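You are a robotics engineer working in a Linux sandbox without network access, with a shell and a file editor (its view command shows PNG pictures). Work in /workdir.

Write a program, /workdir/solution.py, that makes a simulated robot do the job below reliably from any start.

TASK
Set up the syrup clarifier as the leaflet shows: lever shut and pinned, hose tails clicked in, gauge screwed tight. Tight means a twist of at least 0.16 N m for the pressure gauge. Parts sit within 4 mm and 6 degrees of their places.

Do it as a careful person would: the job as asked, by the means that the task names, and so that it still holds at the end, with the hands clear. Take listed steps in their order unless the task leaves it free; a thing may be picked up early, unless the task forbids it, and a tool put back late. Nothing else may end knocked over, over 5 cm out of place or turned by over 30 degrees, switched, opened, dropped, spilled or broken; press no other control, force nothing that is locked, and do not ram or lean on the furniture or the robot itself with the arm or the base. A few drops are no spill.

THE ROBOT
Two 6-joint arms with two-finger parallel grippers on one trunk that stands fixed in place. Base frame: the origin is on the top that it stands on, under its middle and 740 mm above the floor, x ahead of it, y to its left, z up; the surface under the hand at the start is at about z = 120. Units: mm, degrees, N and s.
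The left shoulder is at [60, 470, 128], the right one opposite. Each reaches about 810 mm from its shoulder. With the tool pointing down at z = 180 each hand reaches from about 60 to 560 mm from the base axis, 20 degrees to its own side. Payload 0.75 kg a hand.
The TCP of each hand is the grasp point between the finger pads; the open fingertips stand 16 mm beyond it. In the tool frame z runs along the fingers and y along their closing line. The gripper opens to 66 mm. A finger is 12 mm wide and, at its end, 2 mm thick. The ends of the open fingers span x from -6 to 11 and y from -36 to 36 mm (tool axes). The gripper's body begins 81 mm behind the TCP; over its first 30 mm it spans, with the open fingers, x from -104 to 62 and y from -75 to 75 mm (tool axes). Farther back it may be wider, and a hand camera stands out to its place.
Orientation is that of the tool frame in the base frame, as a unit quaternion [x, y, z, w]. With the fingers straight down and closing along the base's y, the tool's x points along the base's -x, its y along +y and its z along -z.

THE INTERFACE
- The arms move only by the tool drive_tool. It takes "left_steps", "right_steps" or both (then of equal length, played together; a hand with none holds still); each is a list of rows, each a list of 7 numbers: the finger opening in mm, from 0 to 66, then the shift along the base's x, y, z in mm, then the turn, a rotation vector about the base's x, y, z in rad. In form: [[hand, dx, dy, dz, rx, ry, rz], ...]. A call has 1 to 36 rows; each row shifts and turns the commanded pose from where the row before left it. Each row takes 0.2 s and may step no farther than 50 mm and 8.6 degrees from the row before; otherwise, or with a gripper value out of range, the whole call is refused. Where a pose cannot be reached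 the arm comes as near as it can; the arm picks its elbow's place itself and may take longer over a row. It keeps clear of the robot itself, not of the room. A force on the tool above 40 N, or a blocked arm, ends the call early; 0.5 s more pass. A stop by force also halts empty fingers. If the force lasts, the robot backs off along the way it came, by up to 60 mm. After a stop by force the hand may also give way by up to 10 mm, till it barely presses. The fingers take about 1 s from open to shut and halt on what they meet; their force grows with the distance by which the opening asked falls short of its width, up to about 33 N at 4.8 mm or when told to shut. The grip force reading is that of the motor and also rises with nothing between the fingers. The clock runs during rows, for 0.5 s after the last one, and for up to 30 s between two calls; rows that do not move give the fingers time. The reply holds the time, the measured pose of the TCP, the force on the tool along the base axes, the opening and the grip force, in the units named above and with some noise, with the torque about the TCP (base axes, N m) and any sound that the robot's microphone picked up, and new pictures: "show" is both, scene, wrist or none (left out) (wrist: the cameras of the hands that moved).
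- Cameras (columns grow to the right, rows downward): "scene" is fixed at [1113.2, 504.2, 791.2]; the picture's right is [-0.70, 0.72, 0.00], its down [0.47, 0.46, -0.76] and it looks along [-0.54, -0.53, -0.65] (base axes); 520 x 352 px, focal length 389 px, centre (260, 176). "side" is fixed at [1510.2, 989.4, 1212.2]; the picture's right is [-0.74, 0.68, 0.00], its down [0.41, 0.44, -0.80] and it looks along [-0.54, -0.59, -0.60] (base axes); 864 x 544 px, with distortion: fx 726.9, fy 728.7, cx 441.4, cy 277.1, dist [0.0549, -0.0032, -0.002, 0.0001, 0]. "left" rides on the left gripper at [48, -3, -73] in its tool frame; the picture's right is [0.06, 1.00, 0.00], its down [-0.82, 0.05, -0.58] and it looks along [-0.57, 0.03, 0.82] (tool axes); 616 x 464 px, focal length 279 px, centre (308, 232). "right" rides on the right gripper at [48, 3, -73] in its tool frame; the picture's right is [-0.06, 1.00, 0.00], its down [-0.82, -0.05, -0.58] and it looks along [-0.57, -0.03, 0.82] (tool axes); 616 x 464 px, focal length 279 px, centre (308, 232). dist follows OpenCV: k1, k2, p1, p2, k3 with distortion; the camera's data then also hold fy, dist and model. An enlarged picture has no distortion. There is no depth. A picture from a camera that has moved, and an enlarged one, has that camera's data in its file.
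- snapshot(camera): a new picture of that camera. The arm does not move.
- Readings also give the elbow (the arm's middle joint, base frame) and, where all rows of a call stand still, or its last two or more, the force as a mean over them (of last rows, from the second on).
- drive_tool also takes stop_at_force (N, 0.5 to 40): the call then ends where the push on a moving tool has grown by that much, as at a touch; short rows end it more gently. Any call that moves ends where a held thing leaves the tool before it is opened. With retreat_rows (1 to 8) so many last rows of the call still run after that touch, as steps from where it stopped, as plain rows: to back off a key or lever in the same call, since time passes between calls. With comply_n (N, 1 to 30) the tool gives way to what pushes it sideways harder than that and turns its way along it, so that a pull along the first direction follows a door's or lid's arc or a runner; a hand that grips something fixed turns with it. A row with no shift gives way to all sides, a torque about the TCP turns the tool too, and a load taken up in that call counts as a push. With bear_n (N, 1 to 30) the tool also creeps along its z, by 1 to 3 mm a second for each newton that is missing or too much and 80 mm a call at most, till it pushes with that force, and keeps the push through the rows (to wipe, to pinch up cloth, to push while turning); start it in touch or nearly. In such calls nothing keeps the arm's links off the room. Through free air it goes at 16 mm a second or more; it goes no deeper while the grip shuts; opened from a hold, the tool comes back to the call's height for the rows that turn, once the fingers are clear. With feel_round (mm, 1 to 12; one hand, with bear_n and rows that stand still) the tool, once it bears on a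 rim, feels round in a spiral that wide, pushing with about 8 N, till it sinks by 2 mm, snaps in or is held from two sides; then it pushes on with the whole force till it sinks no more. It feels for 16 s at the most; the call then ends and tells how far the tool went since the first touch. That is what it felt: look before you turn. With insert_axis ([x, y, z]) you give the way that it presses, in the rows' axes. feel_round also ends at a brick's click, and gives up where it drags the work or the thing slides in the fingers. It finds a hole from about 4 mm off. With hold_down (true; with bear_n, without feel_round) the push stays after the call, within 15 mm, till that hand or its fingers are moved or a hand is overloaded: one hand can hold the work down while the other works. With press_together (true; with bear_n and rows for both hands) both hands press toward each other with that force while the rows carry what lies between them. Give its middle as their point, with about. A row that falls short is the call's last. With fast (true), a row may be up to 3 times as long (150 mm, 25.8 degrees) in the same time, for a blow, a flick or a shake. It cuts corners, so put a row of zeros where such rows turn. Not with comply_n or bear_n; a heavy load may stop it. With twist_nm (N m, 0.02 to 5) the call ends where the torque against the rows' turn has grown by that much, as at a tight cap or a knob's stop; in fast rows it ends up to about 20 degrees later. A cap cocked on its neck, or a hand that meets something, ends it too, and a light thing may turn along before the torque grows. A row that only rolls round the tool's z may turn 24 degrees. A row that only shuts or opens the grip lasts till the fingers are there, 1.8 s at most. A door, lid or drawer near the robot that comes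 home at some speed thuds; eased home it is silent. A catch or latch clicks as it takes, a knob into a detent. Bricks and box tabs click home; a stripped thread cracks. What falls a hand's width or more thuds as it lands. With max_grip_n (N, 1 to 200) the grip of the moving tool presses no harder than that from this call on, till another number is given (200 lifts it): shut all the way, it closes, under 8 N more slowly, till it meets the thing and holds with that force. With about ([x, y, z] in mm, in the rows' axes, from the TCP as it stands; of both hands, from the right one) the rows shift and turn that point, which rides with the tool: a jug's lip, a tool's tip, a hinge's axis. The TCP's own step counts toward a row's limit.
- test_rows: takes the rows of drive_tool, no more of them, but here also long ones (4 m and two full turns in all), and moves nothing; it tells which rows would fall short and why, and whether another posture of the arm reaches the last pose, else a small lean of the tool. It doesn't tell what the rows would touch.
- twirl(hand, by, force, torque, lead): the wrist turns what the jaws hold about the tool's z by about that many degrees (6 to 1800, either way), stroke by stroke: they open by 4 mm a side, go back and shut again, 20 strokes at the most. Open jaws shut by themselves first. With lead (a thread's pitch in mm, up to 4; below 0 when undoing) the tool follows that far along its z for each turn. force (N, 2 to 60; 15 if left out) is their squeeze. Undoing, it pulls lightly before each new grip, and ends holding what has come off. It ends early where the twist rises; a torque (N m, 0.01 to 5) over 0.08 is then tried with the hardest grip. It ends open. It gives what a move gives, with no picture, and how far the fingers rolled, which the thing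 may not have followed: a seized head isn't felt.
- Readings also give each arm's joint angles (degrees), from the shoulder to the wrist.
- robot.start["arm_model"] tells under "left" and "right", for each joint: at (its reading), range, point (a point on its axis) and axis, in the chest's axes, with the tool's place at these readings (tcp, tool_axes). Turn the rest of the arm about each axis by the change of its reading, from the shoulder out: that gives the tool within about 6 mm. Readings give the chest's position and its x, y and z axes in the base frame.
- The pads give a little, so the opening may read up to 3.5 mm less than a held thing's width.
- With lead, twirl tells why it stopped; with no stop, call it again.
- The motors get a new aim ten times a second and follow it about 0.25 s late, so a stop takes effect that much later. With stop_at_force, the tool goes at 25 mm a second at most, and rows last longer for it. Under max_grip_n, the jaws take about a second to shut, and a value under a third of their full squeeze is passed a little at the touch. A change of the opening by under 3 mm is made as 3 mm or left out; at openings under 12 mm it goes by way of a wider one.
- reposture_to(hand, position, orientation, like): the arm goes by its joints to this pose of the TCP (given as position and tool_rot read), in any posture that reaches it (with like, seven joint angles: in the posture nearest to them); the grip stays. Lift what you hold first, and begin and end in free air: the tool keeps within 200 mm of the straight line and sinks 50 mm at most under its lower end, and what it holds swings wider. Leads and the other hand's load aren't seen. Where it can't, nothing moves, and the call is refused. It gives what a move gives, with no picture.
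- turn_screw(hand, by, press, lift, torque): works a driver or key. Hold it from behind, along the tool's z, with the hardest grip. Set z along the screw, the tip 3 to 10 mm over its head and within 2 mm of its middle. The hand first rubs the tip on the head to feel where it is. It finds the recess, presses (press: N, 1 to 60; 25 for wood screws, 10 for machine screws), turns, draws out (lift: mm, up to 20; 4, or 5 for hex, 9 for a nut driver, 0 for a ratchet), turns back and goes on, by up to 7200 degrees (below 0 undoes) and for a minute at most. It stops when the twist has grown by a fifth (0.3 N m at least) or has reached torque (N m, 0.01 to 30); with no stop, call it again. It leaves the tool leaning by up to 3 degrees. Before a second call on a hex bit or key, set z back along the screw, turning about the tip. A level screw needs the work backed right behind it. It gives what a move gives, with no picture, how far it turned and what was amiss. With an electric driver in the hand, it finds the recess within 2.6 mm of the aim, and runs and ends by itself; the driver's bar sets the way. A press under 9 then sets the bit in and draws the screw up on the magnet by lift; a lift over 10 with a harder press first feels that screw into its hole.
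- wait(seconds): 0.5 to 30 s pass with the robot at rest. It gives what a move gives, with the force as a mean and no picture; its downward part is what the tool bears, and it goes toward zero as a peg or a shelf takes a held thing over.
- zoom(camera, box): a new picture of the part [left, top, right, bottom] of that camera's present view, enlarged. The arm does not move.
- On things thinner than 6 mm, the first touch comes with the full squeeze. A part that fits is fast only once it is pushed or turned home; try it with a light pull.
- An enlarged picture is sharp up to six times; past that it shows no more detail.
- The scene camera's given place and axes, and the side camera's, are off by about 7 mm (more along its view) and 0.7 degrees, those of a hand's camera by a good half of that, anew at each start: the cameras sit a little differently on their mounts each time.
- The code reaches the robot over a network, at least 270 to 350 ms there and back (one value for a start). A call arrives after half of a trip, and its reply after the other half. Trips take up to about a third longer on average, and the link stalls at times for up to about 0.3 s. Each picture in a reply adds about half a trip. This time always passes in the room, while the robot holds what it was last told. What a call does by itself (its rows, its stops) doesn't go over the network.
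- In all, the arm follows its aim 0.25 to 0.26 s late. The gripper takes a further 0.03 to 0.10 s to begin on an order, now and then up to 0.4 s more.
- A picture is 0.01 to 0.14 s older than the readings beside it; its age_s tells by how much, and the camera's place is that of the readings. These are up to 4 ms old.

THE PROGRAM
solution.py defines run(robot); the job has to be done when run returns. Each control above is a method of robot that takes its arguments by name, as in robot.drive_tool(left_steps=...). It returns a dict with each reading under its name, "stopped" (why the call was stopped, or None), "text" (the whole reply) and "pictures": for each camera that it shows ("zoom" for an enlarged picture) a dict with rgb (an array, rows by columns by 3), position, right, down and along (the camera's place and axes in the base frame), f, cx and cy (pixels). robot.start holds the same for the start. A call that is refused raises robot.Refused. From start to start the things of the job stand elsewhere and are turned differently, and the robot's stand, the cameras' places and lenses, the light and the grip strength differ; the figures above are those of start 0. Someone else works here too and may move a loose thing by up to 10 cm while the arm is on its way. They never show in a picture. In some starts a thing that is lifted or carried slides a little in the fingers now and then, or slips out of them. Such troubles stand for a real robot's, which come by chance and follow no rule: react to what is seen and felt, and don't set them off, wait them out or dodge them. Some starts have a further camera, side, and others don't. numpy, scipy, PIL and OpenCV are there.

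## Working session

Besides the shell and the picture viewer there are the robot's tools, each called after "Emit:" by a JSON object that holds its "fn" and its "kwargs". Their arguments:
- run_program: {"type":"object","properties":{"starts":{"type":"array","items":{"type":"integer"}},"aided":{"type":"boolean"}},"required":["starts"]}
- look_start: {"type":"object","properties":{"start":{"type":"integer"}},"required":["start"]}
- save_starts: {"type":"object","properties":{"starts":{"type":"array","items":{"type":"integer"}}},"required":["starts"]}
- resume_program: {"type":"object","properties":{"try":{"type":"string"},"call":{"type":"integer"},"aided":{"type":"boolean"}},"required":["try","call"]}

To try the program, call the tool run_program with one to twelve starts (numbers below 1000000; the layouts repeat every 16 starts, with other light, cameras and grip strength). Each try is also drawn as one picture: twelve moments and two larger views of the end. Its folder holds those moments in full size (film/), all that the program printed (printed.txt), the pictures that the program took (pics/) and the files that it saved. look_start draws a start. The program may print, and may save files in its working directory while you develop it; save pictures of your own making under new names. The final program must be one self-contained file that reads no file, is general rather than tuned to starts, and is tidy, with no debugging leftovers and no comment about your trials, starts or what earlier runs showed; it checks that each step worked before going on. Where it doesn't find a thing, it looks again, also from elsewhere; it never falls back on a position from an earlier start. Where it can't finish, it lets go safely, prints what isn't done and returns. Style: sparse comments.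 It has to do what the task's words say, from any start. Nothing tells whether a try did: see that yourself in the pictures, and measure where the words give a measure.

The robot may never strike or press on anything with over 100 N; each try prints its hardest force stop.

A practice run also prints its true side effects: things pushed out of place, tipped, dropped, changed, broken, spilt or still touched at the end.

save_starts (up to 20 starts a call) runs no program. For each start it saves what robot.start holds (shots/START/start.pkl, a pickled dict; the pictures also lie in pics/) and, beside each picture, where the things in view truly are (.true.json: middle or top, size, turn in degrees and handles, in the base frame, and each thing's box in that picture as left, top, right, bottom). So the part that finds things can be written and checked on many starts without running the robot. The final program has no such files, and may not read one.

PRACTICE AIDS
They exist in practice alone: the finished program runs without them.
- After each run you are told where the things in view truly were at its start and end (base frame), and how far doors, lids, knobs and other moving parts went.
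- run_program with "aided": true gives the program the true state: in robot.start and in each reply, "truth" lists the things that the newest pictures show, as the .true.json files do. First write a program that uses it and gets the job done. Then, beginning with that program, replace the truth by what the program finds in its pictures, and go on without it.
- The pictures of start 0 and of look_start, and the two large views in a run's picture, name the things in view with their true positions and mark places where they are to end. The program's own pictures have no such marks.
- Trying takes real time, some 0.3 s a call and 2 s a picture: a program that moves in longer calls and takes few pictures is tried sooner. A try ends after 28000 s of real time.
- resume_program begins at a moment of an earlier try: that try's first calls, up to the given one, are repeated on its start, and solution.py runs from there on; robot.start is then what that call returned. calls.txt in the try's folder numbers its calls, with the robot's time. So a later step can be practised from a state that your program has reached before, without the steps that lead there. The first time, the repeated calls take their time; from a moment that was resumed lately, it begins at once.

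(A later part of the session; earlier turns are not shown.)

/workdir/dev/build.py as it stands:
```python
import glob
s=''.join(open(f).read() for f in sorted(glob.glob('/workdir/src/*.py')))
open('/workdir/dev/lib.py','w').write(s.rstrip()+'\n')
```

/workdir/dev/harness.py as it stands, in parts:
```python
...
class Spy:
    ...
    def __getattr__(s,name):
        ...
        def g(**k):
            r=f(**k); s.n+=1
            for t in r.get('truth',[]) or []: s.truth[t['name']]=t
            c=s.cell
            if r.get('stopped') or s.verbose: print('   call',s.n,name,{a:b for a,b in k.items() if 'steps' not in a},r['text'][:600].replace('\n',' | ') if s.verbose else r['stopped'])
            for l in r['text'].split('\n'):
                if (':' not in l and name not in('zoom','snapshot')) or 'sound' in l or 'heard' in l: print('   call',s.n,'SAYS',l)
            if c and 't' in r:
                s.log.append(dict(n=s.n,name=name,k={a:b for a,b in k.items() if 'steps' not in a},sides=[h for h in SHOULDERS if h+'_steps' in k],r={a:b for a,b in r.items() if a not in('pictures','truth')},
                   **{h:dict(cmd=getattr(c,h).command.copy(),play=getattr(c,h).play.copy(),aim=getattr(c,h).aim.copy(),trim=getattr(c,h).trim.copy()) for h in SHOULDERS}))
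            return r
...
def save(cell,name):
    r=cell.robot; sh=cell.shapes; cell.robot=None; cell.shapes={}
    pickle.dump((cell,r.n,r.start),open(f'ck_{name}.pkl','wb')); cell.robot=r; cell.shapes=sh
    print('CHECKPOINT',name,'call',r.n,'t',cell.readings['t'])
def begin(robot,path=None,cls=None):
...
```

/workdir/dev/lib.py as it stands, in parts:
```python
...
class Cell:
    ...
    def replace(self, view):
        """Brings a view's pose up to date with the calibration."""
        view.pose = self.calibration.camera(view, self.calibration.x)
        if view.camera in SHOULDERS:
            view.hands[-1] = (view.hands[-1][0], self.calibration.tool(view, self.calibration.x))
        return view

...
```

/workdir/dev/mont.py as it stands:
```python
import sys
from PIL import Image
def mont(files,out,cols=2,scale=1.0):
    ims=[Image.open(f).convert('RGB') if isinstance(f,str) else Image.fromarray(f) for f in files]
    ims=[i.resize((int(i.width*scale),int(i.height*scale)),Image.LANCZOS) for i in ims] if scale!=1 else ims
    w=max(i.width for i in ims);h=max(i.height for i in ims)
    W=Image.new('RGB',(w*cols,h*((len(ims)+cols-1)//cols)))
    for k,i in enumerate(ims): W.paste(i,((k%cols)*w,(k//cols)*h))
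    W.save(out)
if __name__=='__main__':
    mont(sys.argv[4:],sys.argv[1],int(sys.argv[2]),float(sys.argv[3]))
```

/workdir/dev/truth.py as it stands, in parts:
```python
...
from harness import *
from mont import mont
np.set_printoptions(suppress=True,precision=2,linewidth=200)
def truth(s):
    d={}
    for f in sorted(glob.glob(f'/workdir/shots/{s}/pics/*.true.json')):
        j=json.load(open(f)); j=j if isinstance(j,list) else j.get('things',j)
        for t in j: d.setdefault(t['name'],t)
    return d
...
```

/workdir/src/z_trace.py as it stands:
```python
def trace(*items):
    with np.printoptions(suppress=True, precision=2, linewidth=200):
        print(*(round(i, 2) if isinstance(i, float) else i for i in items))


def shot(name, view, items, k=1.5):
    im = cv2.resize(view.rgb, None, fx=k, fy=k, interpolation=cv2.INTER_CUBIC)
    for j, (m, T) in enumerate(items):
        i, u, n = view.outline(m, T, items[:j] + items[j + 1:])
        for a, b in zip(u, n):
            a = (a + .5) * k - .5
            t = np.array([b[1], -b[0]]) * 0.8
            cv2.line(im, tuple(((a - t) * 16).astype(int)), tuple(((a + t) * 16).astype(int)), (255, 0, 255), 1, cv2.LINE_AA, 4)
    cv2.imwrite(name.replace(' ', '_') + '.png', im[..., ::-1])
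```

Emit:
{"fn": "run_program", "kwargs": {"starts": [0,1,2,3,4,5,6,7], "aided": true}}

```text
start 0: the program ran to its end; ended at 169 s after 56 calls; force stops 0; side effects: none; picture: runs/026_start0/film.png
truly, at the start (base frame, mm): syrup clarifier middle [540.0, 5.0, 71.0], turned 90.0 degrees; filter pad middle [560.0, -176.0, 80.0], turned 90.0 degrees; hollow frame middle [560.0, -344.0, 80.0], turned 90.0 degrees; filter pad middle [560.0, -210.0, 80.0], turned 90.0 degrees; ribbed plate middle [560.0, -377.0, 80.0], turned 90.0 degrees; filter pad middle [560.0, -243.0, 80.0], turned 90.0 degrees; hollow frame middle [560.0, -310.0, 80.0], turned 90.0 degrees; filter pad middle [560.0, -277.0, 80.0], turned 90.0 degrees; end plate middle [560.0, -411.0, 80.0], turned 90.0 degrees; drip pan middle [501.0, 220.0, 31.0], turned 44.0 degrees; lock pin middle [622.0, 363.0, 19.0], turned -98.0 degrees; hose tail middle [602.0, 332.0, 53.0], turned 75.0 degrees; hose tail middle [553.0, 345.0, 53.0], turned 75.0 degrees; pressure gauge middle [495.0, 361.0, 65.0], turned 75.0 degrees; lamp battery middle [320.0, -720.0, 141.0], turned 94.0 degrees; lamp battery middle [320.0, -800.0, 141.0], turned 97.0 degrees
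truly, at the end (base frame, mm): syrup clarifier middle [540.0, 5.0, 71.0], turned 90.0 degrees; filter pad middle [560.0, -176.0, 80.0], turned 90.0 degrees; hollow frame middle [560.0, -344.0, 80.0], turned 90.0 degrees; filter pad middle [560.0, -210.0, 80.0], turned 90.0 degrees; ribbed plate middle [560.0, -377.0, 80.0], turned 90.0 degrees; filter pad middle [560.0, -243.0, 80.0], turned 90.0 degrees; hollow frame middle [560.0, -310.0, 80.0], turned 90.0 degrees; filter pad middle [560.0, -277.0, 80.0], turned 90.0 degrees; end plate middle [560.0, -411.0, 80.0], turned 90.0 degrees; drip pan middle [501.0, 220.0, 31.0], turned 44.0 degrees; lock pin middle [622.0, 363.0, 19.0], turned -98.0 degrees; hose tail middle [602.0, 332.0, 53.0], turned 75.0 degrees; hose tail middle [553.0, 345.0, 53.0], turned 75.0 degrees; pressure gauge middle [495.0, 361.0, 65.0], turned 75.0 degrees; lamp battery middle [320.0, -720.0, 141.0], turned 94.0 degrees; lamp battery middle [320.0, -800.0, 141.0], turned 97.0 degrees
truly, parts that move: cam lever turns from 0 (shut) to 120 (open) degrees: 0 at the start, 0 to 0 on the way, 0 at the end
fingers 0.21 [ 4.92  9.94  1.54  0.91  0.41 -1.98]
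fingers 0.53 [ 0.29  1.82 -1.88 -0.12  0.07  0.17]
find press 1.74 [524. -12.  88.]
observe press scene True 0.79 [-14.07  17.41 -21.56   0.46  -0.15   1.43]
find rack 1.56 [ 552. -290.   88.]
observe rack scene True 0.8 [ 1.55 -0.92  2.33  0.09  0.15  1.2 ]
find tray 1.36 [570. 350.  72.]
observe tray scene True 0.73 [-1.21  1.99 -1.32 -0.16 -0.05  2.  ]
   travel right False [-0.22  1.04 -0.4 ]
observe rack right True 0.76 [ 4.91 -7.98  1.6  -0.47 -1.43  3.14]
   travel right False [1.51 0.08 1.13]
observe rack right True 0.76 [-0.06  1.62 -2.03  0.12 -0.95  0.02]
   travel right False [0.29 0.58 0.01]
observe rack right False 0.8 [ 0.21 -0.53  0.26 -0.23 -0.07  0.2 ]
   travel right False [-1.2  -0.9  -2.06]
observe rack right False 0.83 [ 1.42 -0.33 -0.15 -0.05 -0.22  0.19]
   travel right False [-0.84 -0.37 -1.65]
observe press right False 0.81 [-0.83 -1.26  0.36  0.02 -0.18  0.07]
   travel right False [-0.82 -0.14 -0.19]
observe press right False 0.9 [ 0.27 -0.92 -0.58 -0.13 -0.34  0.02]
   travel right False [-1.24 -1.23  0.95]
observe press right False 0.89 [-0.07 -0.59 -0.65 -0.08 -0.21  0.02]
   travel right False [-1.67  1.    1.18]
   travel left False [ 0.42  0.62 -1.2 ]
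observe tray left True 0.77 [ 7.64 11.24 -2.    1.62 -1.48  1.59]
   travel left False [-0.36  0.61  1.07]
observe tray left True 0.74 [ -0.25 -14.11   6.71  -0.27  -0.18   0.64]
   travel left False [ 0.35  1.46 -0.11]
observe tray left False 0.81 [-0.23 -0.67  0.41 -0.14  0.05  0.05]
   travel left False [-0.16  0.53  1.77]
observe tray left False 0.79 [ 0.46 -1.24  0.91  0.05 -0.02 -0.11]
   travel left False [-1.87  1.65  0.68]
observe press left False 0.78 [ 4.08 -1.71 -0.36  0.07 -0.39  0.15]
   travel left False [-2.48 -1.52 -5.  ]
observe press left False 0.87 [ 0.59 -0.75  0.83  0.04  0.16 -0.01]
   travel left False [-1.28  0.16  0.72]
observe press left False 0.81 [ 0.29 -0.15  0.41  0.08 -0.02  0.  ]
   travel left False [-0.1   0.44  1.92]
leaflet 0.78 [248.41 121.4   -0.55   0.25  -0.26  85.94]
CHECKPOINT survey call 46 t 149.9
   travel left False [-0.54  0.91 -0.84]
   travel left False [-0.31 -0.94  0.75]
   travel left False [-0.58 -0.1   1.48]
   travel left False [-2.06  0.44 -1.98]
   travel left False [-1.08  1.46  1.72]

start 1: the program ran to its end; ended at 192 s after 59 calls; force stops 0; side effects: none; picture: runs/026_start1/film.png
truly, at the start (base frame, mm): syrup clarifier middle [536.0, 46.0, 71.0], turned 168.0 degrees; filter pad middle [536.0, -158.0, 80.0], turned 86.0 degrees; hollow frame middle [525.0, -325.0, 80.0], turned 86.0 degrees; filter pad middle [534.0, -191.0, 80.0], turned 86.0 degrees; ribbed plate middle [523.0, -359.0, 80.0], turned 86.0 degrees; filter pad middle [532.0, -225.0, 80.0], turned 86.0 degrees; hollow frame middle [527.0, -292.0, 80.0], turned 86.0 degrees; filter pad middle [530.0, -258.0, 80.0], turned 86.0 degrees; end plate middle [521.0, -392.0, 80.0], turned 86.0 degrees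; drip pan middle [537.0, 241.0, 31.0], turned -79.0 degrees; lock pin middle [682.0, 353.0, 12.0], turned 33.0 degrees; hose tail middle [596.0, 349.0, 53.0], turned 92.0 degrees; hose tail middle [546.0, 347.0, 53.0], turned 92.0 degrees; pressure gauge middle [486.0, 345.0, 65.0], turned 92.0 degrees; lamp battery middle [320.0, -720.0, 141.0], turned 94.0 degrees; cam lever middle [434.0, 48.0, 103.0], turned to 0.0 degrees (shut 0.0, open 120.0)
truly, at the end (base frame, mm): syrup clarifier middle [536.0, 46.0, 71.0], turned 168.0 degrees; filter pad middle [536.0, -158.0, 80.0], turned 86.0 degrees; hollow frame middle [525.0, -325.0, 80.0], turned 86.0 degrees; filter pad middle [534.0, -191.0, 80.0], turned 86.0 degrees; ribbed plate middle [523.0, -359.0, 80.0], turned 86.0 degrees; filter pad middle [532.0, -225.0, 80.0], turned 86.0 degrees; hollow frame middle [527.0, -292.0, 80.0], turned 86.0 degrees; filter pad middle [530.0, -258.0, 80.0], turned 86.0 degrees; end plate middle [521.0, -392.0, 80.0], turned 86.0 degrees; drip pan middle [537.0, 241.0, 31.0], turned -79.0 degrees; lock pin middle [682.0, 353.0, 12.0], turned 33.0 degrees; hose tail middle [596.0, 349.0, 53.0], turned 92.0 degrees; hose tail middle [546.0, 347.0, 53.0], turned 92.0 degrees; pressure gauge middle [486.0, 345.0, 65.0], turned 92.0 degrees; lamp battery middle [320.0, -720.0, 141.0], turned 94.0 degrees; kitchen scale tare button middle [115.0, -694.0, 139.0], slid to -0.0 (shut 0.0, open 2.0)
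truly, parts that move: cam lever turns from 0 (shut) to 120 (open) degrees: 0 at the start, 0 to 0 on the way, 0 at the end; kitchen scale tare button slides from 0 (shut) to 2 (open) mm: -0 at the start, -0 to -0 on the way, -0 at the end
fingers 0.41 [ 4.79  4.35 -1.19  0.04 -0.13 -0.3 ]
fingers 0.37 [-6.18 -2.98  2.86  0.08  0.08  0.07]
find press 1.77 [568.  42. 168.]
observe press scene True 0.81 [  0.77  10.92 -16.4   -0.3   -0.27  -0.49]
find rack 1.42 [ 538. -268.   88.]
observe rack scene True 0.85 [ 5.45 -1.51  4.11 -0.31 -0.16 -1.89]
find tray 1.49 [570. 360.  92.]
observe tray scene True 0.78 [-2.19  0.39 -2.87  0.2  -0.09 -0.11]
   travel right False [-1.15  1.22 -0.92]
observe rack right True 0.82 [-20.73   0.57  -5.86   0.     2.71   1.57]
   travel right False [0.91 1.45 0.5 ]
observe rack right True 0.84 [-3.59  0.09  0.32 -0.03 -0.41  0.52]
   travel right False [-2.    0.79 -0.71]
observe rack right True 0.82 [ 4.89  3.14 -0.65 -0.18 -0.57  0.32]
   travel right False [-1.22  1.58 -1.17]
observe rack right False 0.85 [ 0.87  0.41  0.07 -0.19 -0.05 -0.01]
   travel right False [ 0.33 -0.84  1.54]
observe press right False 0.84 [ 1.39  0.19 -1.56 -0.16 -0.27  0.23]
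   travel right False [-0.07  0.39 -0.65]
observe press right False 0.88 [ 0.35  0.7  -0.23  0.19 -0.01  0.05]
   travel right False [ 1.12 -0.61  0.3 ]
observe press right False 0.83 [ 0.02  0.41 -0.26  0.04 -0.16  0.07]
   travel right False [ 0.35 -1.16  2.5 ]
   travel left False [-0.63 -0.21  0.77]
observe tray left True 0.81 [-10.48  -0.59   4.15  -1.3    1.41  -1.4 ]
   travel left False [-2.87  0.74 -0.66]
observe tray left True 0.85 [-0.96  5.99 -3.66  0.75 -0.35  0.03]
   travel left False [0.5  0.52 0.09]
observe tray left False 0.75 [ 1.16 -1.83  1.74 -0.45  0.1   0.2 ]
   travel left False [-0.01  0.51  1.5 ]
observe tray left False 0.77 [-0.33 -0.5  -0.26  0.11  0.14 -0.07]
   travel left False [-0.28 -1.08 -0.25]
observe press left False 0.79 [-0.93 -2.08  1.3  -0.08  0.05  0.33]
   travel left False [-1.1  -0.38 -0.12]
observe press left False 0.89 [ 0.54 -0.86  0.85  0.03 -0.24 -0.26]
   travel left False [ 0.55 -0.64  0.31]
observe press left False 0.72 [-0.43 -0.03  1.39  0.45  0.15  0.03]
   travel left False [-0.51  0.76  3.31]
leaflet 0.69 [209.75 -24.2    0.27  -0.19   0.16 102.29]
CHECKPOINT survey call 49 t 167.8
   travel left False [-0.13  1.72  1.33]
   travel left False [-0.6  -0.42 -0.35]
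   travel left False [-0.66  2.89  6.76]
   travel left False [-0.7   1.2   4.36]
   travel left False [ 0.72 -0.81  2.83]

start 2: the program ran to its end; ended at 185 s after 58 calls; force stops 0; side effects: none; picture: runs/026_start2/film.png
truly, at the start (base frame, mm): syrup clarifier middle [497.0, 32.0, 71.0], turned -19.0 degrees; filter pad middle [464.0, -169.0, 80.0], turned 98.0 degrees; hollow frame middle [487.0, -335.0, 80.0], turned 98.0 degrees; filter pad middle [468.0, -203.0, 80.0], turned 98.0 degrees; ribbed plate middle [492.0, -368.0, 80.0], turned 98.0 degrees; filter pad middle [473.0, -236.0, 80.0], turned 98.0 degrees; hollow frame middle [482.0, -302.0, 80.0], turned 98.0 degrees; filter pad middle [478.0, -269.0, 80.0], turned 98.0 degrees; end plate middle [496.0, -402.0, 80.0], turned 98.0 degrees; drip pan middle [459.0, 250.0, 31.0], turned -81.0 degrees; lock pin middle [591.0, 286.0, 14.0], turned 81.0 degrees; hose tail middle [519.0, 331.0, 53.0], turned 86.0 degrees; hose tail middle [469.0, 334.0, 53.0], turned 86.0 degrees; pressure gauge middle [409.0, 339.0, 65.0], turned 86.0 degrees; clarifier leaflet middle [225.0, -56.0, 133.0], turned 93.0 degrees; clarifier plate rack middle [480.0, -287.0, 48.0], turned 98.0 degrees
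truly, at the end (base frame, mm): syrup clarifier middle [497.0, 32.0, 71.0], turned -19.0 degrees; filter pad middle [464.0, -169.0, 80.0], turned 98.0 degrees; hollow frame middle [487.0, -335.0, 80.0], turned 98.0 degrees; filter pad middle [468.0, -203.0, 80.0], turned 98.0 degrees; ribbed plate middle [492.0, -368.0, 80.0], turned 98.0 degrees; filter pad middle [473.0, -236.0, 80.0], turned 98.0 degrees; hollow frame middle [482.0, -302.0, 80.0], turned 98.0 degrees; filter pad middle [478.0, -269.0, 80.0], turned 98.0 degrees; end plate middle [496.0, -402.0, 80.0], turned 98.0 degrees; drip pan middle [459.0, 250.0, 31.0], turned -81.0 degrees; lock pin middle [591.0, 286.0, 14.0], turned 81.0 degrees; hose tail middle [519.0, 331.0, 53.0], turned 86.0 degrees; hose tail middle [469.0, 334.0, 53.0], turned 86.0 degrees; pressure gauge middle [409.0, 339.0, 65.0], turned 86.0 degrees; lamp battery middle [270.0, -720.0, 141.0], turned 94.0 degrees; kitchen scale tare button middle [65.0, -694.0, 139.0], slid to -0.0 (shut 0.0, open 2.0)
truly, parts that move: cam lever turns from 0 (shut) to 120 (open) degrees: 0 at the start, 0 to 0 on the way, 0 at the end; kitchen scale tare button slides from 0 (shut) to 2 (open) mm: -0 at the start, -0 to -0 on the way, -0 at the end
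press 2.04 [458.  66. -20.]
observe press scene True 0.9 [-3.67  1.14 -5.17  0.08  0.56  1.78]
find rack 1.48 [ 466. -274.  100.]
observe rack scene True 0.81 [-3.61 -1.92  3.76  0.06  0.03 -1.35]
find tray 1.6 [462. 348.  88.]
observe tray scene True 0.83 [ 1.87  0.37 -1.43 -0.08 -0.08 -1.57]
   travel right False [-0.3  -1.26  0.58]
observe rack right True 0.76 [-39.63 -23.44   0.3   -2.33   5.93  -0.85]
   travel right False [-0.27  0.1   1.58]
observe rack right True 0.77 [ 1.15  0.16 -3.23  0.4  -0.48  0.15]
   travel right False [ 0.16 -0.77 -1.1 ]
observe rack right False 0.81 [-0.05 -1.95  2.85 -0.26 -0.01 -0.01]
   travel right False [ 0.16 -1.79 -1.1 ]
observe rack right False 0.86 [-1.11  0.34 -0.27 -0.35  0.23  0.14]
   travel right False [-0.25 -0.33 -0.36]
observe press right False 0.85 [ 0.03 -2.66 -3.41 -0.41 -0.24 -0.01]
   travel right False [ 1.39 -0.73 -1.03]
observe press right False 0.87 [-0.61  1.38 -1.5  -0.01 -0.33  0.05]
   travel right False [-1.54 -0.24  0.07]
observe press right False 0.69 [ 1.43 -0.71  0.4   0.12 -0.05 -0.09]
   travel right False [-0.91  0.17  1.35]
   travel left False [ 0.65 -0.73  0.38]
observe tray left True 0.44 [-17.43  -1.78  -8.8    1.75   2.43   2.52]
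observe tray left True 0.44 [-17.43  -1.78  -8.8    1.75   2.43   2.52]
   travel left False [ 0.31  2.91 -0.91]
observe tray left True 0.44 [-15.06 -33.95  19.13  -1.67   4.89   4.94]
observe tray left True 0.44 [-15.06 -33.95  19.13  -1.67   4.89   4.94]
   travel left False [-0.42 -1.22 -0.33]
observe tray left True 0.56 [  9.12 -15.14  -8.84  -0.48   1.26   4.04]
   travel left False [-0.42  1.6  -0.84]
observe tray left False 0.23 [-0.55  0.69  0.79 -0.29 -0.17 -0.41]
observe tray left True 0.87 [-5.67  0.99 -5.46  2.5  -0.08 -0.53]
   travel left False [-0.86 -0.09  0.4 ]
observe press left True 0.88 [ 4.06 -7.36  1.2  -0.62  2.07 -0.31]
   travel left False [-0.11  0.2   1.71]
observe press left False 0.8 [ 2.24 -0.93  3.05 -0.14 -0.1  -0.08]
   travel left False [ 0.19 -0.57  0.77]
observe press left False 0.45 [ 1.   -0.35  0.81 -0.4   0.62 -0.77]
observe press left True 0.66 [ 1.85 -3.21  3.88 -0.7   0.25 -0.35]
   travel left False [-0.45 -0.35  3.36]
leaflet 0.79 [220.31 -50.33  -0.47  -0.08   0.1   92.77]
CHECKPOINT survey call 48 t 164.3
   travel left False [-0.92 -0.69  1.91]
   travel left False [-0.21 -0.83  1.73]
   travel left False [ 0.68  0.9  -1.29]
   travel left False [ 0.41 -0.22 -0.71]
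   travel left False [ 0.21 -0.63  1.61]

start 3: the program ran to its end; ended at 161 s after 50 calls; force stops 0; side effects: none; picture: runs/026_start3/film.png
truly, at the start (base frame, mm): syrup clarifier middle [540.0, -102.0, 71.0], turned 85.0 degrees; filter pad middle [560.0, -277.0, 80.0], turned 90.0 degrees; hollow frame middle [560.0, -444.0, 80.0], turned 90.0 degrees; filter pad middle [560.0, -310.0, 80.0], turned 90.0 degrees; ribbed plate middle [560.0, -478.0, 80.0], turned 90.0 degrees; filter pad middle [560.0, -344.0, 80.0], turned 90.0 degrees; hollow frame middle [560.0, -411.0, 80.0], turned 90.0 degrees; filter pad middle [560.0, -377.0, 80.0], turned 90.0 degrees; end plate middle [560.0, -511.0, 80.0], turned 90.0 degrees; drip pan middle [650.0, 107.0, 31.0], turned 69.0 degrees; lock pin middle [525.0, 139.0, 19.0], turned 118.0 degrees; hose tail middle [582.0, 248.0, 53.0], turned 85.0 degrees; hose tail middle [532.0, 253.0, 53.0], turned 85.0 degrees; pressure gauge middle [473.0, 258.0, 65.0], turned 85.0 degrees; lamp battery middle [320.0, -820.0, 141.0], turned 94.0 degrees; lamp battery middle [320.0, -900.0, 141.0], turned 97.0 degrees
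truly, at the end (base frame, mm): syrup clarifier middle [540.0, -102.0, 71.0], turned 85.0 degrees; filter pad middle [560.0, -277.0, 80.0], turned 90.0 degrees; hollow frame middle [560.0, -444.0, 80.0], turned 90.0 degrees; filter pad middle [560.0, -310.0, 80.0], turned 90.0 degrees; ribbed plate middle [560.0, -478.0, 80.0], turned 90.0 degrees; filter pad middle [560.0, -344.0, 80.0], turned 90.0 degrees; hollow frame middle [560.0, -411.0, 80.0], turned 90.0 degrees; filter pad middle [560.0, -377.0, 80.0], turned 90.0 degrees; end plate middle [560.0, -511.0, 80.0], turned 90.0 degrees; drip pan middle [650.0, 107.0, 31.0], turned 69.0 degrees; lock pin middle [525.0, 139.0, 19.0], turned 118.0 degrees; hose tail middle [582.0, 248.0, 53.0], turned 85.0 degrees; hose tail middle [532.0, 253.0, 53.0], turned 85.0 degrees; pressure gauge middle [473.0, 258.0, 65.0], turned 85.0 degrees; clarifier plate rack middle [560.0, -395.0, 48.0], turned 90.0 degrees; lamp battery middle [320.0, -820.0, 141.0], turned 94.0 degrees
truly, parts that move: cam lever turns from 0 (shut) to 120 (open) degrees: 0 at the start, 0 to 0 on the way, 0 at the end
fingers 0.5 [-4.1   3.86  5.39  0.07 -0.18 -0.12]
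fingers 0.58 [ 4.34  1.29  4.23  0.09  0.46 -0.26]
find press 1.94 [ 550. -114.   84.]
observe press scene True 0.81 [ -2.77   6.62 -11.19  -0.36  -0.73   1.17]
find rack 1.69 [ 578. -390.   92.]
observe rack scene True 0.81 [ 2.63 -4.34  2.16 -0.05  0.18 -2.09]
find tray 1.3 [568. 262.  84.]
observe tray scene True 0.72 [-0.63  0.96 -0.68 -0.31 -0.14  0.91]
   travel right False [-1.47 -0.65  0.96]
observe rack right True 0.39 [-3.11 26.07 -7.93  2.31 -1.   -0.76]
observe rack right True 0.39 [-3.11 26.07 -7.93  2.31 -1.   -0.76]
   travel right False [-0.09  0.52  1.36]
observe rack right True 0.39 [-15.72  16.32  -4.69   0.52  -0.1   -3.15]
observe rack right True 0.39 [-15.72  16.32  -4.69   0.52  -0.1   -3.15]
   travel right False [-0.56 -1.06 -2.05]
observe rack right True 0.49 [-3.36 14.43 -0.92  1.01 -1.94 -0.52]
observe rack right True 0.49 [-3.36 14.43 -0.92  1.01 -1.94 -0.52]
   travel right False [-0.6   0.24  0.47]
observe rack right True 0.49 [-15.82  22.76  -9.4    1.21   1.64  -1.65]
observe rack right True 0.49 [-15.82  22.76  -9.4    1.21   1.64  -1.65]
   travel right False [-1.26 -0.03  0.39]
observe press right True 0.75 [-13.96  23.56  -6.76   1.47   0.06  -0.84]
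   travel right False [-1.   -0.21 -2.7 ]
observe press right False 0.84 [-0.23 -3.3   0.19 -0.69 -0.6   0.35]
   travel right False [-0.2  -0.11 -1.97]
observe press right False 0.27 [-2.59 -2.6   2.44 -0.16 -0.27  0.5 ]
observe press right True 0.87 [-5.26 -8.56  5.21 -1.4  -0.37 -1.78]
   travel right False [-0.58  1.49  0.41]
   travel left False [-1.65  0.25 -0.16]
observe tray left True 0.81 [-6.93  8.13 -3.18  0.55  1.59  0.25]
   travel left False [-0.74 -0.31  0.06]
observe tray left False 0.67 [ 0.01 -0.24 -0.48 -0.63 -0.05  0.09]
   travel left False [-0.95  0.5  -1.4 ]
observe tray left False 0.79 [-0.87  1.3  -0.43 -0.09  0.02 -0.02]
   travel left False [-0.41  0.46 -0.37]
observe tray left False 0.76 [ 0.1  -0.81  0.42 -0.23  0.11  0.02]
   travel left False [-1.8  -1.31  1.11]
leaflet 0.7 [223.03 -76.     0.25  -0.2    0.33  72.32]
CHECKPOINT survey call 40 t 135.2
   travel left False [-0.99 -0.72  2.43]
   travel left False [ 0.92  2.   -2.1 ]
   travel left False [ 0.02 -1.33 -1.34]
   travel left False [ 0.4  -0.66 -0.84]
   travel left False [-0.6  -1.51  1.21]

start 4: the program ran to its end; ended at 190 s after 60 calls; force stops 0; side effects: none; picture: runs/026_start4/film.png
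truly, at the start (base frame, mm): syrup clarifier middle [513.0, -52.0, 71.0], turned 94.0 degrees; filter pad middle [539.0, -233.0, 80.0], turned 96.0 degrees; hollow frame middle [556.0, -399.0, 80.0], turned 96.0 degrees; filter pad middle [542.0, -266.0, 80.0], turned 96.0 degrees; ribbed plate middle [559.0, -433.0, 80.0], turned 96.0 degrees; filter pad middle [546.0, -299.0, 80.0], turned 96.0 degrees; hollow frame middle [553.0, -366.0, 80.0], turned 96.0 degrees; filter pad middle [549.0, -333.0, 80.0], turned 96.0 degrees; end plate middle [563.0, -466.0, 80.0], turned 96.0 degrees; drip pan middle [506.0, 162.0, 31.0], turned -123.0 degrees; lock pin middle [637.0, 345.0, 21.0], turned -139.0 degrees; hose tail middle [595.0, 295.0, 53.0], turned 90.0 degrees; hose tail middle [545.0, 295.0, 53.0], turned 90.0 degrees; pressure gauge middle [485.0, 295.0, 65.0], turned 90.0 degrees; lamp battery middle [320.0, -770.0, 141.0], turned 94.0 degrees; lamp battery middle [320.0, -850.0, 141.0], turned 97.0 degrees
truly, at the end (base frame, mm): syrup clarifier middle [513.0, -52.0, 71.0], turned 94.0 degrees; filter pad middle [539.0, -233.0, 80.0], turned 96.0 degrees; hollow frame middle [556.0, -399.0, 80.0], turned 96.0 degrees; filter pad middle [542.0, -266.0, 80.0], turned 96.0 degrees; ribbed plate middle [559.0, -433.0, 80.0], turned 96.0 degrees; filter pad middle [546.0, -299.0, 80.0], turned 96.0 degrees; hollow frame middle [553.0, -366.0, 80.0], turned 96.0 degrees; filter pad middle [549.0, -333.0, 80.0], turned 96.0 degrees; end plate middle [563.0, -466.0, 80.0], turned 96.0 degrees; drip pan middle [506.0, 162.0, 31.0], turned -123.0 degrees; lock pin middle [637.0, 345.0, 21.0], turned -139.0 degrees; hose tail middle [595.0, 295.0, 53.0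], turned 90.0 degrees; hose tail middle [545.0, 295.0, 53.0], turned 90.0 degrees; pressure gauge middle [485.0, 295.0, 65.0], turned 90.0 degrees; lamp battery middle [320.0, -770.0, 141.0], turned 94.0 degrees; clarifier plate rack middle [551.0, -351.0, 48.0], turned 96.0 degrees
truly, parts that move: cam lever turns from 0 (shut) to 120 (open) degrees: 0 at the start, 0 to 0 on the way, 0 at the end
 -0.06 -0.02  1.56]
   travel right False [-0.69  0.38 -0.57]
observe rack right True 0.56 [ -6.69 -13.45  -7.38   0.34   1.82   1.56]
   travel right False [ 0.77 -0.69  1.98]
observe rack right True 0.35 [-18.43 -10.44  16.88  -2.23   1.28  -0.07]
observe rack right True 0.35 [-18.43 -10.44  16.88  -2.23   1.28  -0.07]
   travel right False [-1.68 -0.09 -1.61]
observe rack right True 0.55 [30.12 -9.95  5.8   0.01 -2.53  3.2 ]
observe rack right True 0.55 [30.12 -9.95  5.8   0.01 -2.53  3.2 ]
   travel right False [-0.08  0.96 -0.23]
observe rack right True 0.34 [ 2.77 -4.19 -1.34  0.08 -0.63 -2.14]
observe rack right True 0.34 [ 2.77 -4.19 -1.34  0.08 -0.63 -2.14]
   travel right False [-0.6  -0.74 -0.01]
observe press right True 0.28 [-16.38  -6.35   6.27  -0.     2.63   0.86]
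observe press right True 0.28 [-16.38  -6.35   6.27  -0.     2.63   0.86]
   travel right False [  0.8    1.8  -11.04]
   anchored [  0.7    1.81 -10.84]
observe press right False 0.2 [-0.68 -2.31 -0.86 -1.43  0.27 -0.01]
observe press right True 0.78 [-10.97 -20.75   2.66   0.66   0.5    0.32]
   travel right False [ 1.08  1.29 -8.94]
   anchored [ 1.48  0.78 -9.04]
observe press right False 0.43 [ 1.79  0.37  0.78 -0.45  0.31  0.36]
observe press right True 0.83 [ 6.01  1.53  5.67  0.01 -1.42  0.74]
   travel right False [ 0.01 -0.04  1.15]
   travel left False [0.77 1.25 0.95]
observe tray left True 0.72 [ 10.4  -15.35  -2.95  -0.34  -4.84  -5.97]
   travel left False [0.95 1.84 0.98]
observe tray left False 0.38 [-0.3   2.43  0.17  0.71 -0.16 -0.75]
observe tray left True 0.69 [-6.88  2.28  0.48  1.1  -0.14 -0.82]
   travel left False [ 0.89  0.72 -1.4 ]
observe tray left False 0.73 [-1.98  1.93  1.04  0.33  0.27 -0.27]
   travel left False [-0.16  0.1   0.14]
observe tray left False 0.69 [ 0.77 -1.8   1.17 -0.16 -0.07 -0.12]
   travel left False [-0.78  0.18  0.84]
observe press left True 0.75 [ 8.63 12.06 -1.16 -0.26 -0.33 -0.27]
   travel left False [ 0.19 -0.78  3.64]
observe press left False 0.82 [-0.51  1.02 -0.57 -0.07  0.03 -0.06]
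   travel left False [ 2.44 -0.23  2.69]
observe press left False 0.81 [-1.44  0.25  0.74  0.09  0.06 -0.02]
   travel left False [-0.05 -0.38  0.84]
leaflet 0.64 [235.21  43.64  -0.04  -0.27   0.24  80.74]
CHECKPOINT survey call 50 t 165.6
   travel left False [-0.5  -0.51 -1.5 ]
   travel left False [ 2.55 -0.05  2.07]
   travel left False [-0.53  1.12  1.95]
   travel left False [ 1.36 -0.23 -1.13]
   travel left False [ 1.82 -1.07  1.11]

start 5: the program ran to its end; ended at 180 s after 58 calls; force stops 0; side effects: none; picture: runs/026_start5/film.png
truly, at the start (base frame, mm): syrup clarifier middle [468.0, 3.0, 71.0], turned 89.0 degrees; filter pad middle [504.0, -181.0, 80.0], turned 87.0 degrees; hollow frame middle [495.0, -348.0, 80.0], turned 87.0 degrees; filter pad middle [502.0, -214.0, 80.0], turned 87.0 degrees; ribbed plate middle [493.0, -381.0, 80.0], turned 87.0 degrees; filter pad middle [500.0, -247.0, 80.0], turned 87.0 degrees; hollow frame middle [497.0, -314.0, 80.0], turned 87.0 degrees; filter pad middle [498.0, -281.0, 80.0], turned 87.0 degrees; end plate middle [491.0, -415.0, 80.0], turned 87.0 degrees; drip pan middle [559.0, 229.0, 30.0], turned 72.0 degrees; lock pin middle [386.0, 269.0, 19.0], turned 163.0 degrees; hose tail middle [481.0, 374.0, 53.0], turned 87.0 degrees; hose tail middle [431.0, 376.0, 53.0], turned 87.0 degrees; pressure gauge middle [372.0, 379.0, 65.0], turned 87.0 degrees; clarifier leaflet middle [199.0, 18.0, 133.0], turned 89.0 degrees; cam lever middle [450.0, 104.0, 103.0], turned to 0.0 degrees (shut 0.0, open 120.0)
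truly, at the end (base frame, mm): syrup clarifier middle [468.0, 3.0, 71.0], turned 89.0 degrees; filter pad middle [504.0, -181.0, 80.0], turned 87.0 degrees; hollow frame middle [495.0, -348.0, 80.0], turned 87.0 degrees; filter pad middle [502.0, -214.0, 80.0], turned 87.0 degrees; ribbed plate middle [493.0, -381.0, 80.0], turned 87.0 degrees; filter pad middle [500.0, -247.0, 80.0], turned 87.0 degrees; hollow frame middle [497.0, -314.0, 80.0], turned 87.0 degrees; filter pad middle [498.0, -281.0, 80.0], turned 87.0 degrees; end plate middle [491.0, -415.0, 80.0], turned 87.0 degrees; drip pan middle [559.0, 229.0, 30.0], turned 72.0 degrees; lock pin middle [386.0, 269.0, 19.0], turned 163.0 degrees; hose tail middle [481.0, 374.0, 53.0], turned 87.0 degrees; hose tail middle [431.0, 376.0, 53.0], turned 87.0 degrees; pressure gauge middle [372.0, 379.0, 65.0], turned 87.0 degrees; lamp battery middle [270.0, -720.0, 141.0], turned 94.0 degrees; clarifier fittings board middle [444.0, 325.0, 21.0], turned 87.0 degrees
truly, parts that move: cam lever turns from 0 (shut) to 120 (open) degrees: 0 at the start, 0 to 0 on the way, 0 at the end
fingers 0.58 [ 0.71 -1.87 -1.62  0.68 -0.6   0.37]
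fingers 0.51 [-3.56 -0.03  0.94  0.07  0.09 -0.12]
find press 2.01 [448. -16.  88.]
observe press scene True 0.9 [-4.93  3.79 -6.92 -0.03  0.18  0.88]
find rack 1.56 [ 490. -296.   88.]
observe rack scene True 0.78 [ 4.32 -3.08  4.75 -0.03  0.26 -1.15]
find tray 1.39 [438. 386.  88.]
observe tray scene True 0.76 [-2.02 -0.11 -0.95 -0.08 -0.1  -0.41]
   travel right False [-0.64  1.76 -0.16]
observe rack right True 0.8 [ 7.97 -9.86  4.08 -1.21 -2.31 -0.82]
   travel right False [ 1.56 -1.03  2.83]
observe rack right True 0.83 [ 4.03  0.66  2.22 -0.13 -0.71  0.51]
   travel right False [-1.05 -0.11 -1.23]
observe rack right False 0.8 [-1.91 -1.54  0.54 -0.31  0.07 -0.2 ]
   travel right False [-0.68 -1.58 -2.45]
observe rack right False 0.77 [ 1.77  0.07  0.06 -0.04 -0.42  0.23]
   travel right False [-1.93 -0.81 -0.91]
observe press right False 0.87 [-0.99 -1.07 -0.59  0.08 -0.25  0.14]
   travel right False [-1.28 -0.54 -1.03]
observe press right False 0.82 [-0.17 -0.1  -0.26  0.11 -0.17  0.12]
   travel right False [ 1.57 -0.83  1.87]
observe press right False 0.88 [-0.95 -1.11 -0.36 -0.03 -0.16 -0.06]
   travel right False [-0.5   2.1  -0.51]
   travel left False [-0.47  0.99  1.07]
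observe tray left True 0.76 [-12.64  -5.12  -6.72   2.12   2.62  -0.28]
   travel left False [1.53 0.69 0.94]
observe tray left True 0.74 [-12.67  -6.09   7.56  -1.     1.32  -1.21]
   travel left False [0.54 0.87 0.63]
observe tray left False 0.74 [ 2.03 -2.53  1.51 -0.35 -0.22  0.28]
   travel left False [-0.21  1.52 -0.7 ]
observe tray left False 0.72 [ 0.02 -0.52 -0.44 -0.11  0.13 -0.  ]
   travel left False [-0.29  1.68  3.97]
observe press left False 0.8 [ 3.51 -2.22  1.73 -0.39 -0.07 -0.1 ]
   travel left False [ 0.42  0.45 -0.69]
observe press left False 0.76 [ 1.49 -1.33  0.31 -0.2   0.08  0.09]
   travel left False [-0.22  0.92 -1.02]
observe press left False 0.82 [ 0.23 -0.56  0.46 -0.13  0.32  0.14]
   travel left False [ 1.27  0.14 -1.17]
leaflet 0.7 [193.94  14.16   0.24  -0.3    0.2   88.18]
CHECKPOINT survey call 48 t 158.1
   travel left False [-0.86  0.55  0.88]
   travel left False [ 0.84  0.04 -0.98]
   travel left False [ 0.64  0.53 -0.07]
   travel left False [ 0.72 -0.33  0.67]
   travel left False [-0.49 -1.23  0.47]

start 6: the program ran to its end; ended at 176 s after 57 calls; force stops 0; side effects: none; picture: runs/026_start6/film.png
truly, at the start (base frame, mm): syrup clarifier middle [455.0, 23.0, 71.0], turned 68.0 degrees; filter pad middle [496.0, -181.0, 80.0], turned 91.0 degrees; hollow frame middle [498.0, -349.0, 80.0], turned 91.0 degrees; filter pad middle [496.0, -215.0, 80.0], turned 91.0 degrees; ribbed plate middle [499.0, -382.0, 80.0], turned 91.0 degrees; filter pad middle [497.0, -248.0, 80.0], turned 91.0 degrees; hollow frame middle [498.0, -315.0, 80.0], turned 91.0 degrees; filter pad middle [497.0, -282.0, 80.0], turned 91.0 degrees; end plate middle [499.0, -416.0, 80.0], turned 91.0 degrees; drip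 pan middle [451.0, 277.0, 31.0], turned -89.0 degrees; lock pin middle [545.0, 190.0, 21.0], turned -4.0 degrees; hose tail middle [545.0, 345.0, 53.0], turned 90.0 degrees; hose tail middle [495.0, 345.0, 53.0], turned 90.0 degrees; pressure gauge middle [435.0, 345.0, 65.0], turned 90.0 degrees; cam lever middle [475.0, 123.0, 103.0], turned to 0.0 degrees (shut 0.0, open 120.0); clarifier leaflet middle [192.0, 3.0, 133.0], turned 83.0 degrees
truly, at the end (base frame, mm): syrup clarifier middle [455.0, 23.0, 71.0], turned 68.0 degrees; filter pad middle [496.0, -181.0, 80.0], turned 91.0 degrees; hollow frame middle [498.0, -349.0, 80.0], turned 91.0 degrees; filter pad middle [496.0, -215.0, 80.0], turned 91.0 degrees; ribbed plate middle [499.0, -382.0, 80.0], turned 91.0 degrees; filter pad middle [497.0, -248.0, 80.0], turned 91.0 degrees; hollow frame middle [498.0, -315.0, 80.0], turned 91.0 degrees; filter pad middle [497.0, -282.0, 80.0], turned 91.0 degrees; end plate middle [499.0, -416.0, 80.0], turned 91.0 degrees; drip pan middle [451.0, 277.0, 31.0], turned -89.0 degrees; lock pin middle [545.0, 190.0, 21.0], turned -4.0 degrees; hose tail middle [545.0, 345.0, 53.0], turned 90.0 degrees; hose tail middle [495.0, 345.0, 53.0], turned 90.0 degrees; pressure gauge middle [435.0, 345.0, 65.0], turned 90.0 degrees; lamp battery middle [270.0, -720.0, 141.0], turned 94.0 degrees; clarifier plate rack middle [498.0, -300.0, 48.0], turned 91.0 degrees
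truly, parts that move: cam lever turns from 0 (shut) to 120 (open) degrees: 0 at the start, 0 to 0 on the way, 0 at the end
fingers 0.6 [ 1.38 -2.97  3.67  0.35  0.01  0.14]
fingers 0.61 [-0.44 -4.72  2.38  0.13 -0.02  0.24]
find press 2.09 [428. -10.  68.]
observe press scene True 0.82 [-4.58  1.32 -4.83  0.11  0.22  0.27]
find rack 1.6 [ 494. -316.   92.]
observe rack scene True 0.75 [ 2.18 -1.99  2.78  0.02  0.27 -0.82]
find tray 1.34 [502. 334.  92.]
observe tray scene True 0.66 [-0.63  1.39 -1.79 -0.12 -0.01 -1.36]
   travel right False [ 0.03  0.27 -1.36]
observe rack right True 0.75 [  8.12 -17.09   4.02  -3.66   2.49   0.29]
   travel right False [0.88 1.41 1.41]
observe rack right True 0.78 [-7.11 -2.96  0.12 -0.71  1.93 -1.13]
   travel right False [ 0.62  0.51 -2.09]
observe rack right False 0.77 [-2.42 -1.8   0.94 -0.33  0.02 -0.37]
   travel right False [-0.88  0.6  -1.02]
observe rack right False 0.74 [-0.07  0.45 -0.06 -0.2   0.38  0.03]
   travel right False [-1.99 -1.5  -0.38]
observe press right False 0.93 [-0.43 -1.71 -2.67 -0.39  0.06 -0.11]
   travel right False [-0.39  0.46 -0.69]
observe press right False 0.82 [-0.23  0.78 -0.44 -0.03  0.14 -0.1 ]
   travel right False [-0.27  1.2  -0.87]
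observe press right False 0.86 [ 0.12 -0.14 -0.55  0.06 -0.   -0.14]
   travel right False [-0.02  1.15 -0.75]
   travel left False [-2.85  1.28 -1.46]
observe tray left True 0.8 [ 0.03  3.45 -5.76  2.01  1.69  2.96]
   travel left False [0.38 3.18 0.49]
observe tray left True 0.76 [-6.14  1.58  2.32  0.38  0.47 -0.81]
   travel left False [-0.05  1.71  0.59]
observe tray left False 0.77 [-0.23  0.   -0.37 -0.14 -0.1   0.13]
   travel left False [-0.37  1.15  0.34]
observe tray left False 0.8 [ 0.56 -0.31  0.36 -0.17 -0.01  0.1 ]
   travel left False [-1.09 -0.95  2.96]
observe press left False 0.89 [ 3.13 -2.54  0.73 -0.14 -0.41  0.11]
   travel left False [-0.6   0.81  2.72]
observe press left False 0.88 [ 1.35 -0.79  0.98 -0.33 -0.21  0.29]
   travel left False [-0.8   0.63  0.33]
observe press left False 0.86 [ 0.2  -0.31  0.04 -0.08 -0.19  0.01]
   travel left False [-0.75  0.36  2.14]
leaflet 0.71 [187.06   1.52   0.26  -0.2    0.32  82.77]
CHECKPOINT survey call 47 t 151.6
   travel left False [0.39 1.23 0.94]
   travel left False [-0.92  0.01  2.53]
   travel left False [-1.08  0.96  1.6 ]
   travel left False [-0.07  1.54 -0.3 ]
   travel left False [-0.12  1.94  3.08]

start 7: the program ran to its end; ended at 171 s after 56 calls; force stops 0; side effects: none; picture: runs/026_start7/film.png
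truly, at the start (base frame, mm): syrup clarifier middle [517.0, -41.0, 71.0], turned 87.0 degrees; filter pad middle [557.0, -231.0, 80.0], turned 86.0 degrees; hollow frame middle [544.0, -398.0, 80.0], turned 86.0 degrees; filter pad middle [555.0, -265.0, 80.0], turned 86.0 degrees; ribbed plate middle [542.0, -432.0, 80.0], turned 86.0 degrees; filter pad middle [552.0, -298.0, 80.0], turned 86.0 degrees; hollow frame middle [547.0, -365.0, 80.0], turned 86.0 degrees; filter pad middle [550.0, -331.0, 80.0], turned 86.0 degrees; end plate middle [539.0, -465.0, 80.0], turned 86.0 degrees; drip pan middle [539.0, 157.0, 29.0], turned -88.0 degrees; lock pin middle [468.0, 377.0, 8.0], turned -82.0 degrees; hose tail middle [541.0, 312.0, 53.0], turned 92.0 degrees; hose tail middle [491.0, 310.0, 53.0], turned 92.0 degrees; pressure gauge middle [431.0, 308.0, 65.0], turned 92.0 degrees; lamp battery middle [320.0, -770.0, 141.0], turned 94.0 degrees; lamp battery middle [320.0, -850.0, 141.0], turned 97.0 degrees
truly, at the end (base frame, mm): syrup clarifier middle [517.0, -41.0, 71.0], turned 87.0 degrees; filter pad middle [557.0, -231.0, 80.0], turned 86.0 degrees; hollow frame middle [544.0, -398.0, 80.0], turned 86.0 degrees; filter pad middle [555.0, -265.0, 80.0], turned 86.0 degrees; ribbed plate middle [542.0, -432.0, 80.0], turned 86.0 degrees; filter pad middle [552.0, -298.0, 80.0], turned 86.0 degrees; hollow frame middle [547.0, -365.0, 80.0], turned 86.0 degrees; filter pad middle [550.0, -331.0, 80.0], turned 86.0 degrees; end plate middle [539.0, -465.0, 80.0], turned 86.0 degrees; drip pan middle [539.0, 157.0, 29.0], turned -88.0 degrees; lock pin middle [468.0, 377.0, 8.0], turned -82.0 degrees; hose tail middle [541.0, 312.0, 53.0], turned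 92.0 degrees; hose tail middle [491.0, 310.0, 53.0], turned 92.0 degrees; pressure gauge middle [431.0, 308.0, 65.0], turned 92.0 degrees; lamp battery middle [320.0, -770.0, 141.0], turned 94.0 degrees; clarifier plate rack middle [548.0, -349.0, 48.0], turned 86.0 degrees
truly, parts that move: cam lever turns from 0 (shut) to 120 (open) degrees: 0 at the start, 0 to 0 on the way, 0 at the end
fingers 0.48 [-5.11  1.9  -3.11 -0.19 -0.45  0.42]
fingers 0.58 [ 1.65  0.96  1.29  0.42 -0.36  0.42]
find press 1.95 [496. -58.  88.]
observe press scene True 0.85 [-0.97  3.68 -1.78  0.43 -0.42 -1.1 ]
find rack 1.48 [ 540. -346.   84.]
observe rack scene True 0.81 [ 1.15 -0.54  0.55 -0.1   0.15  1.37]
find tray 1.37 [504. 320.  92.]
observe tray scene True 0.7 [-1.61  3.03 -1.04 -0.29 -0.06 -0.26]
   travel right False [ 0.    0.11 -2.04]
observe rack right True 0.73 [-10.85 -10.73  -0.62  -0.76   2.15   1.86]
   travel right False [1.13 1.33 2.39]
observe rack right True 0.71 [-4.07 -1.25 -0.47 -0.18 -0.25 -0.5 ]
   travel right False [-0.2  -0.64  0.31]
observe rack right False 0.75 [-0.1  -0.52  0.37 -0.27 -0.01  0.09]
   travel right False [-1.8  -0.61 -2.45]
observe rack right False 0.84 [ 0.51  0.16 -0.46 -0.15 -0.11  0.18]
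   travel right False [-1.06  0.26  0.37]
observe press right False 0.78 [-1.5  -0.3  -0.27  0.07 -0.13  0.28]
   travel right False [ 0.93 -1.27  3.47]
observe press right False 0.79 [ 0.2  -0.2  -0.35  0.05 -0.11 -0.05]
   travel right False [-0.75 -0.54 -1.11]
observe press right False 0.85 [-0.38 -0.11 -0.74 -0.06 -0.02 -0.07]
   travel right False [ 0.64 -0.01  1.3 ]
   travel left False [-1.12 -0.33 -0.75]
observe tray left True 0.73 [-17.73  -5.12  -0.44  -0.45   1.84  -4.46]
   travel left False [-0.09 -1.27  1.57]
observe tray left True 0.68 [ 2.98 -0.62 -0.29  0.25 -0.01  0.53]
   travel left False [ 0.54 -0.83  2.51]
observe tray left False 0.59 [-1.59  2.15 -0.72 -0.23  0.1  -0.22]
   travel left False [ 0.33  0.75 -1.5 ]
observe tray left False 0.67 [-1.2   0.1   0.07 -0.22  0.19  0.02]
   travel left False [-0.68  0.21  1.26]
observe press left False 0.82 [ 2.2  -0.94  2.33  0.01  0.11 -0.1 ]
   travel left False [-0.2   0.16 -3.41]
observe press left False 0.69 [ 0.86  0.13  0.88  0.01  0.39 -0.18]
   travel left False [ 0.69 -0.65 -1.29]
observe press left False 0.65 [ 0.75 -1.02  1.33 -0.13  0.16  0.18]
   travel left False [ 0.44 -2.18 -0.68]
leaflet 0.81 [214.58 -99.68   0.22  -0.11   0.05  73.58]
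CHECKPOINT survey call 46 t 150.6
   travel left False [-0.22 -0.1  -0.56]
   travel left False [ 0.94  0.31 -0.6 ]
   travel left False [-0.16 -0.11  1.04]
   travel left False [ 0.77 -0.07 -0.69]
   travel left False [-0.39 -0.4   0.72]
```

```bash
cd /workdir; python3 - <<'E'
p='src/z_trace.py'; s=open(p).read()
s=s.replace("""        print(*(round(i, 2) if isinstance(i, float) else i for i in items))""","""        print(*(round(i, 2) if isinstance(i, float) else i for i in items), file=TRACE[0] or open('trace.txt', 'a'))""")
s="TRACE = [None]\n\n\n"+s
open(p,'w').write(s)
p='dev/truth.py'; s=open(p).read()
s=s.replace("from mont import mont\n","from mont import mont\nlib.TRACE[0]=sys.stdout\n")
open(p,'w').write(s)
p='dev/harness.py'; s=open(p).read()
s=s.replace("if r.get('stopped') or s.verbose: print(","if r.get('stopped') or s.verbose: trace(").replace("print('   call',s.n,'SAYS',l)","trace('   call',s.n,'SAYS',l)")
s=s.replace("    print('CHECKPOINT',name,'call',r.n,'t',cell.readings['t'])","    trace('CHECKPOINT',name,'call',r.n,'t',cell.readings['t'])")
open(p,'w').write(s)
E
python3 dev/build.py; ls runs/026_start3/pics | head -60; cat runs/026_start3/pics/*003*.json | head -c 900; grep -h fingers runs/026*/printed.txt
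```

```text
000_left.json
000_left.png
000_right.json
000_right.png
000_scene.json
000_scene.png
000_side.json
000_side.png
003_left.json
003_left.png
007_right.json
007_right.png
008_zoom.json
008_zoom.png
009_zoom.json
009_zoom.png
011_zoom.json
011_zoom.png
012_zoom.json
012_zoom.png
015_right.json
015_right.png
018_right.json
018_right.png
021_right.json
021_right.png
025_right.json
025_right.png
029_right.json
029_right.png
033_right.json
033_right.png
038_right.json
038_right.png
042_left.json
042_left.png
045_left.json
045_left.png
049_left.json
049_left.png
053_left.json
053_left.png
056_zoom.json
056_zoom.png
058_zoom.json
058_zoom.png
061_zoom.json
061_zoom.png
063_zoom.json
063_zoom.png
066_zoom.json
066_zoom.png
{"position": [246.1, 478.1, 357.5], "right": [-0.0661, 0.9978, -0.0117], "down": [0.7647, 0.0582, 0.6418], "along": [0.641, 0.0335, -0.7668], "f": 279.2, "cx": 308.0, "cy": 232.0, "age_s": 0.032}fingers 0.21 [ 4.92  9.94  1.54  0.91  0.41 -1.98]
fingers 0.53 [ 0.29  1.82 -1.88 -0.12  0.07  0.17]
fingers 0.41 [ 4.79  4.35 -1.19  0.04 -0.13 -0.3 ]
fingers 0.37 [-6.18 -2.98  2.86  0.08  0.08  0.07]
fingers 0.57 [ 2.75 -0.42 -0.19  0.11  0.26 -0.13]
fingers 0.5 [ 0.17 -0.25  3.02  0.27  0.05 -0.4 ]
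fingers 0.5 [-4.1   3.86  5.39  0.07 -0.18 -0.12]
fingers 0.58 [ 4.34  1.29  4.23  0.09  0.46 -0.26]
fingers 0.56 [-4.01  0.51  0.74  0.09 -0.39  0.23]
fingers 0.57 [ 2.86  4.69 -0.89 -0.21 -0.31 -0.31]
fingers 0.58 [ 0.71 -1.87 -1.62  0.68 -0.6   0.37]
fingers 0.51 [-3.56 -0.03  0.94  0.07  0.09 -0.12]
fingers 0.6 [ 1.38 -2.97  3.67  0.35  0.01  0.14]
fingers 0.61 [-0.44 -4.72  2.38  0.13 -0.02  0.24]
fingers 0.48 [-5.11  1.9  -3.11 -0.19 -0.45  0.42]
fingers 0.58 [ 1.65  0.96  1.29  0.42 -0.36  0.42]
```

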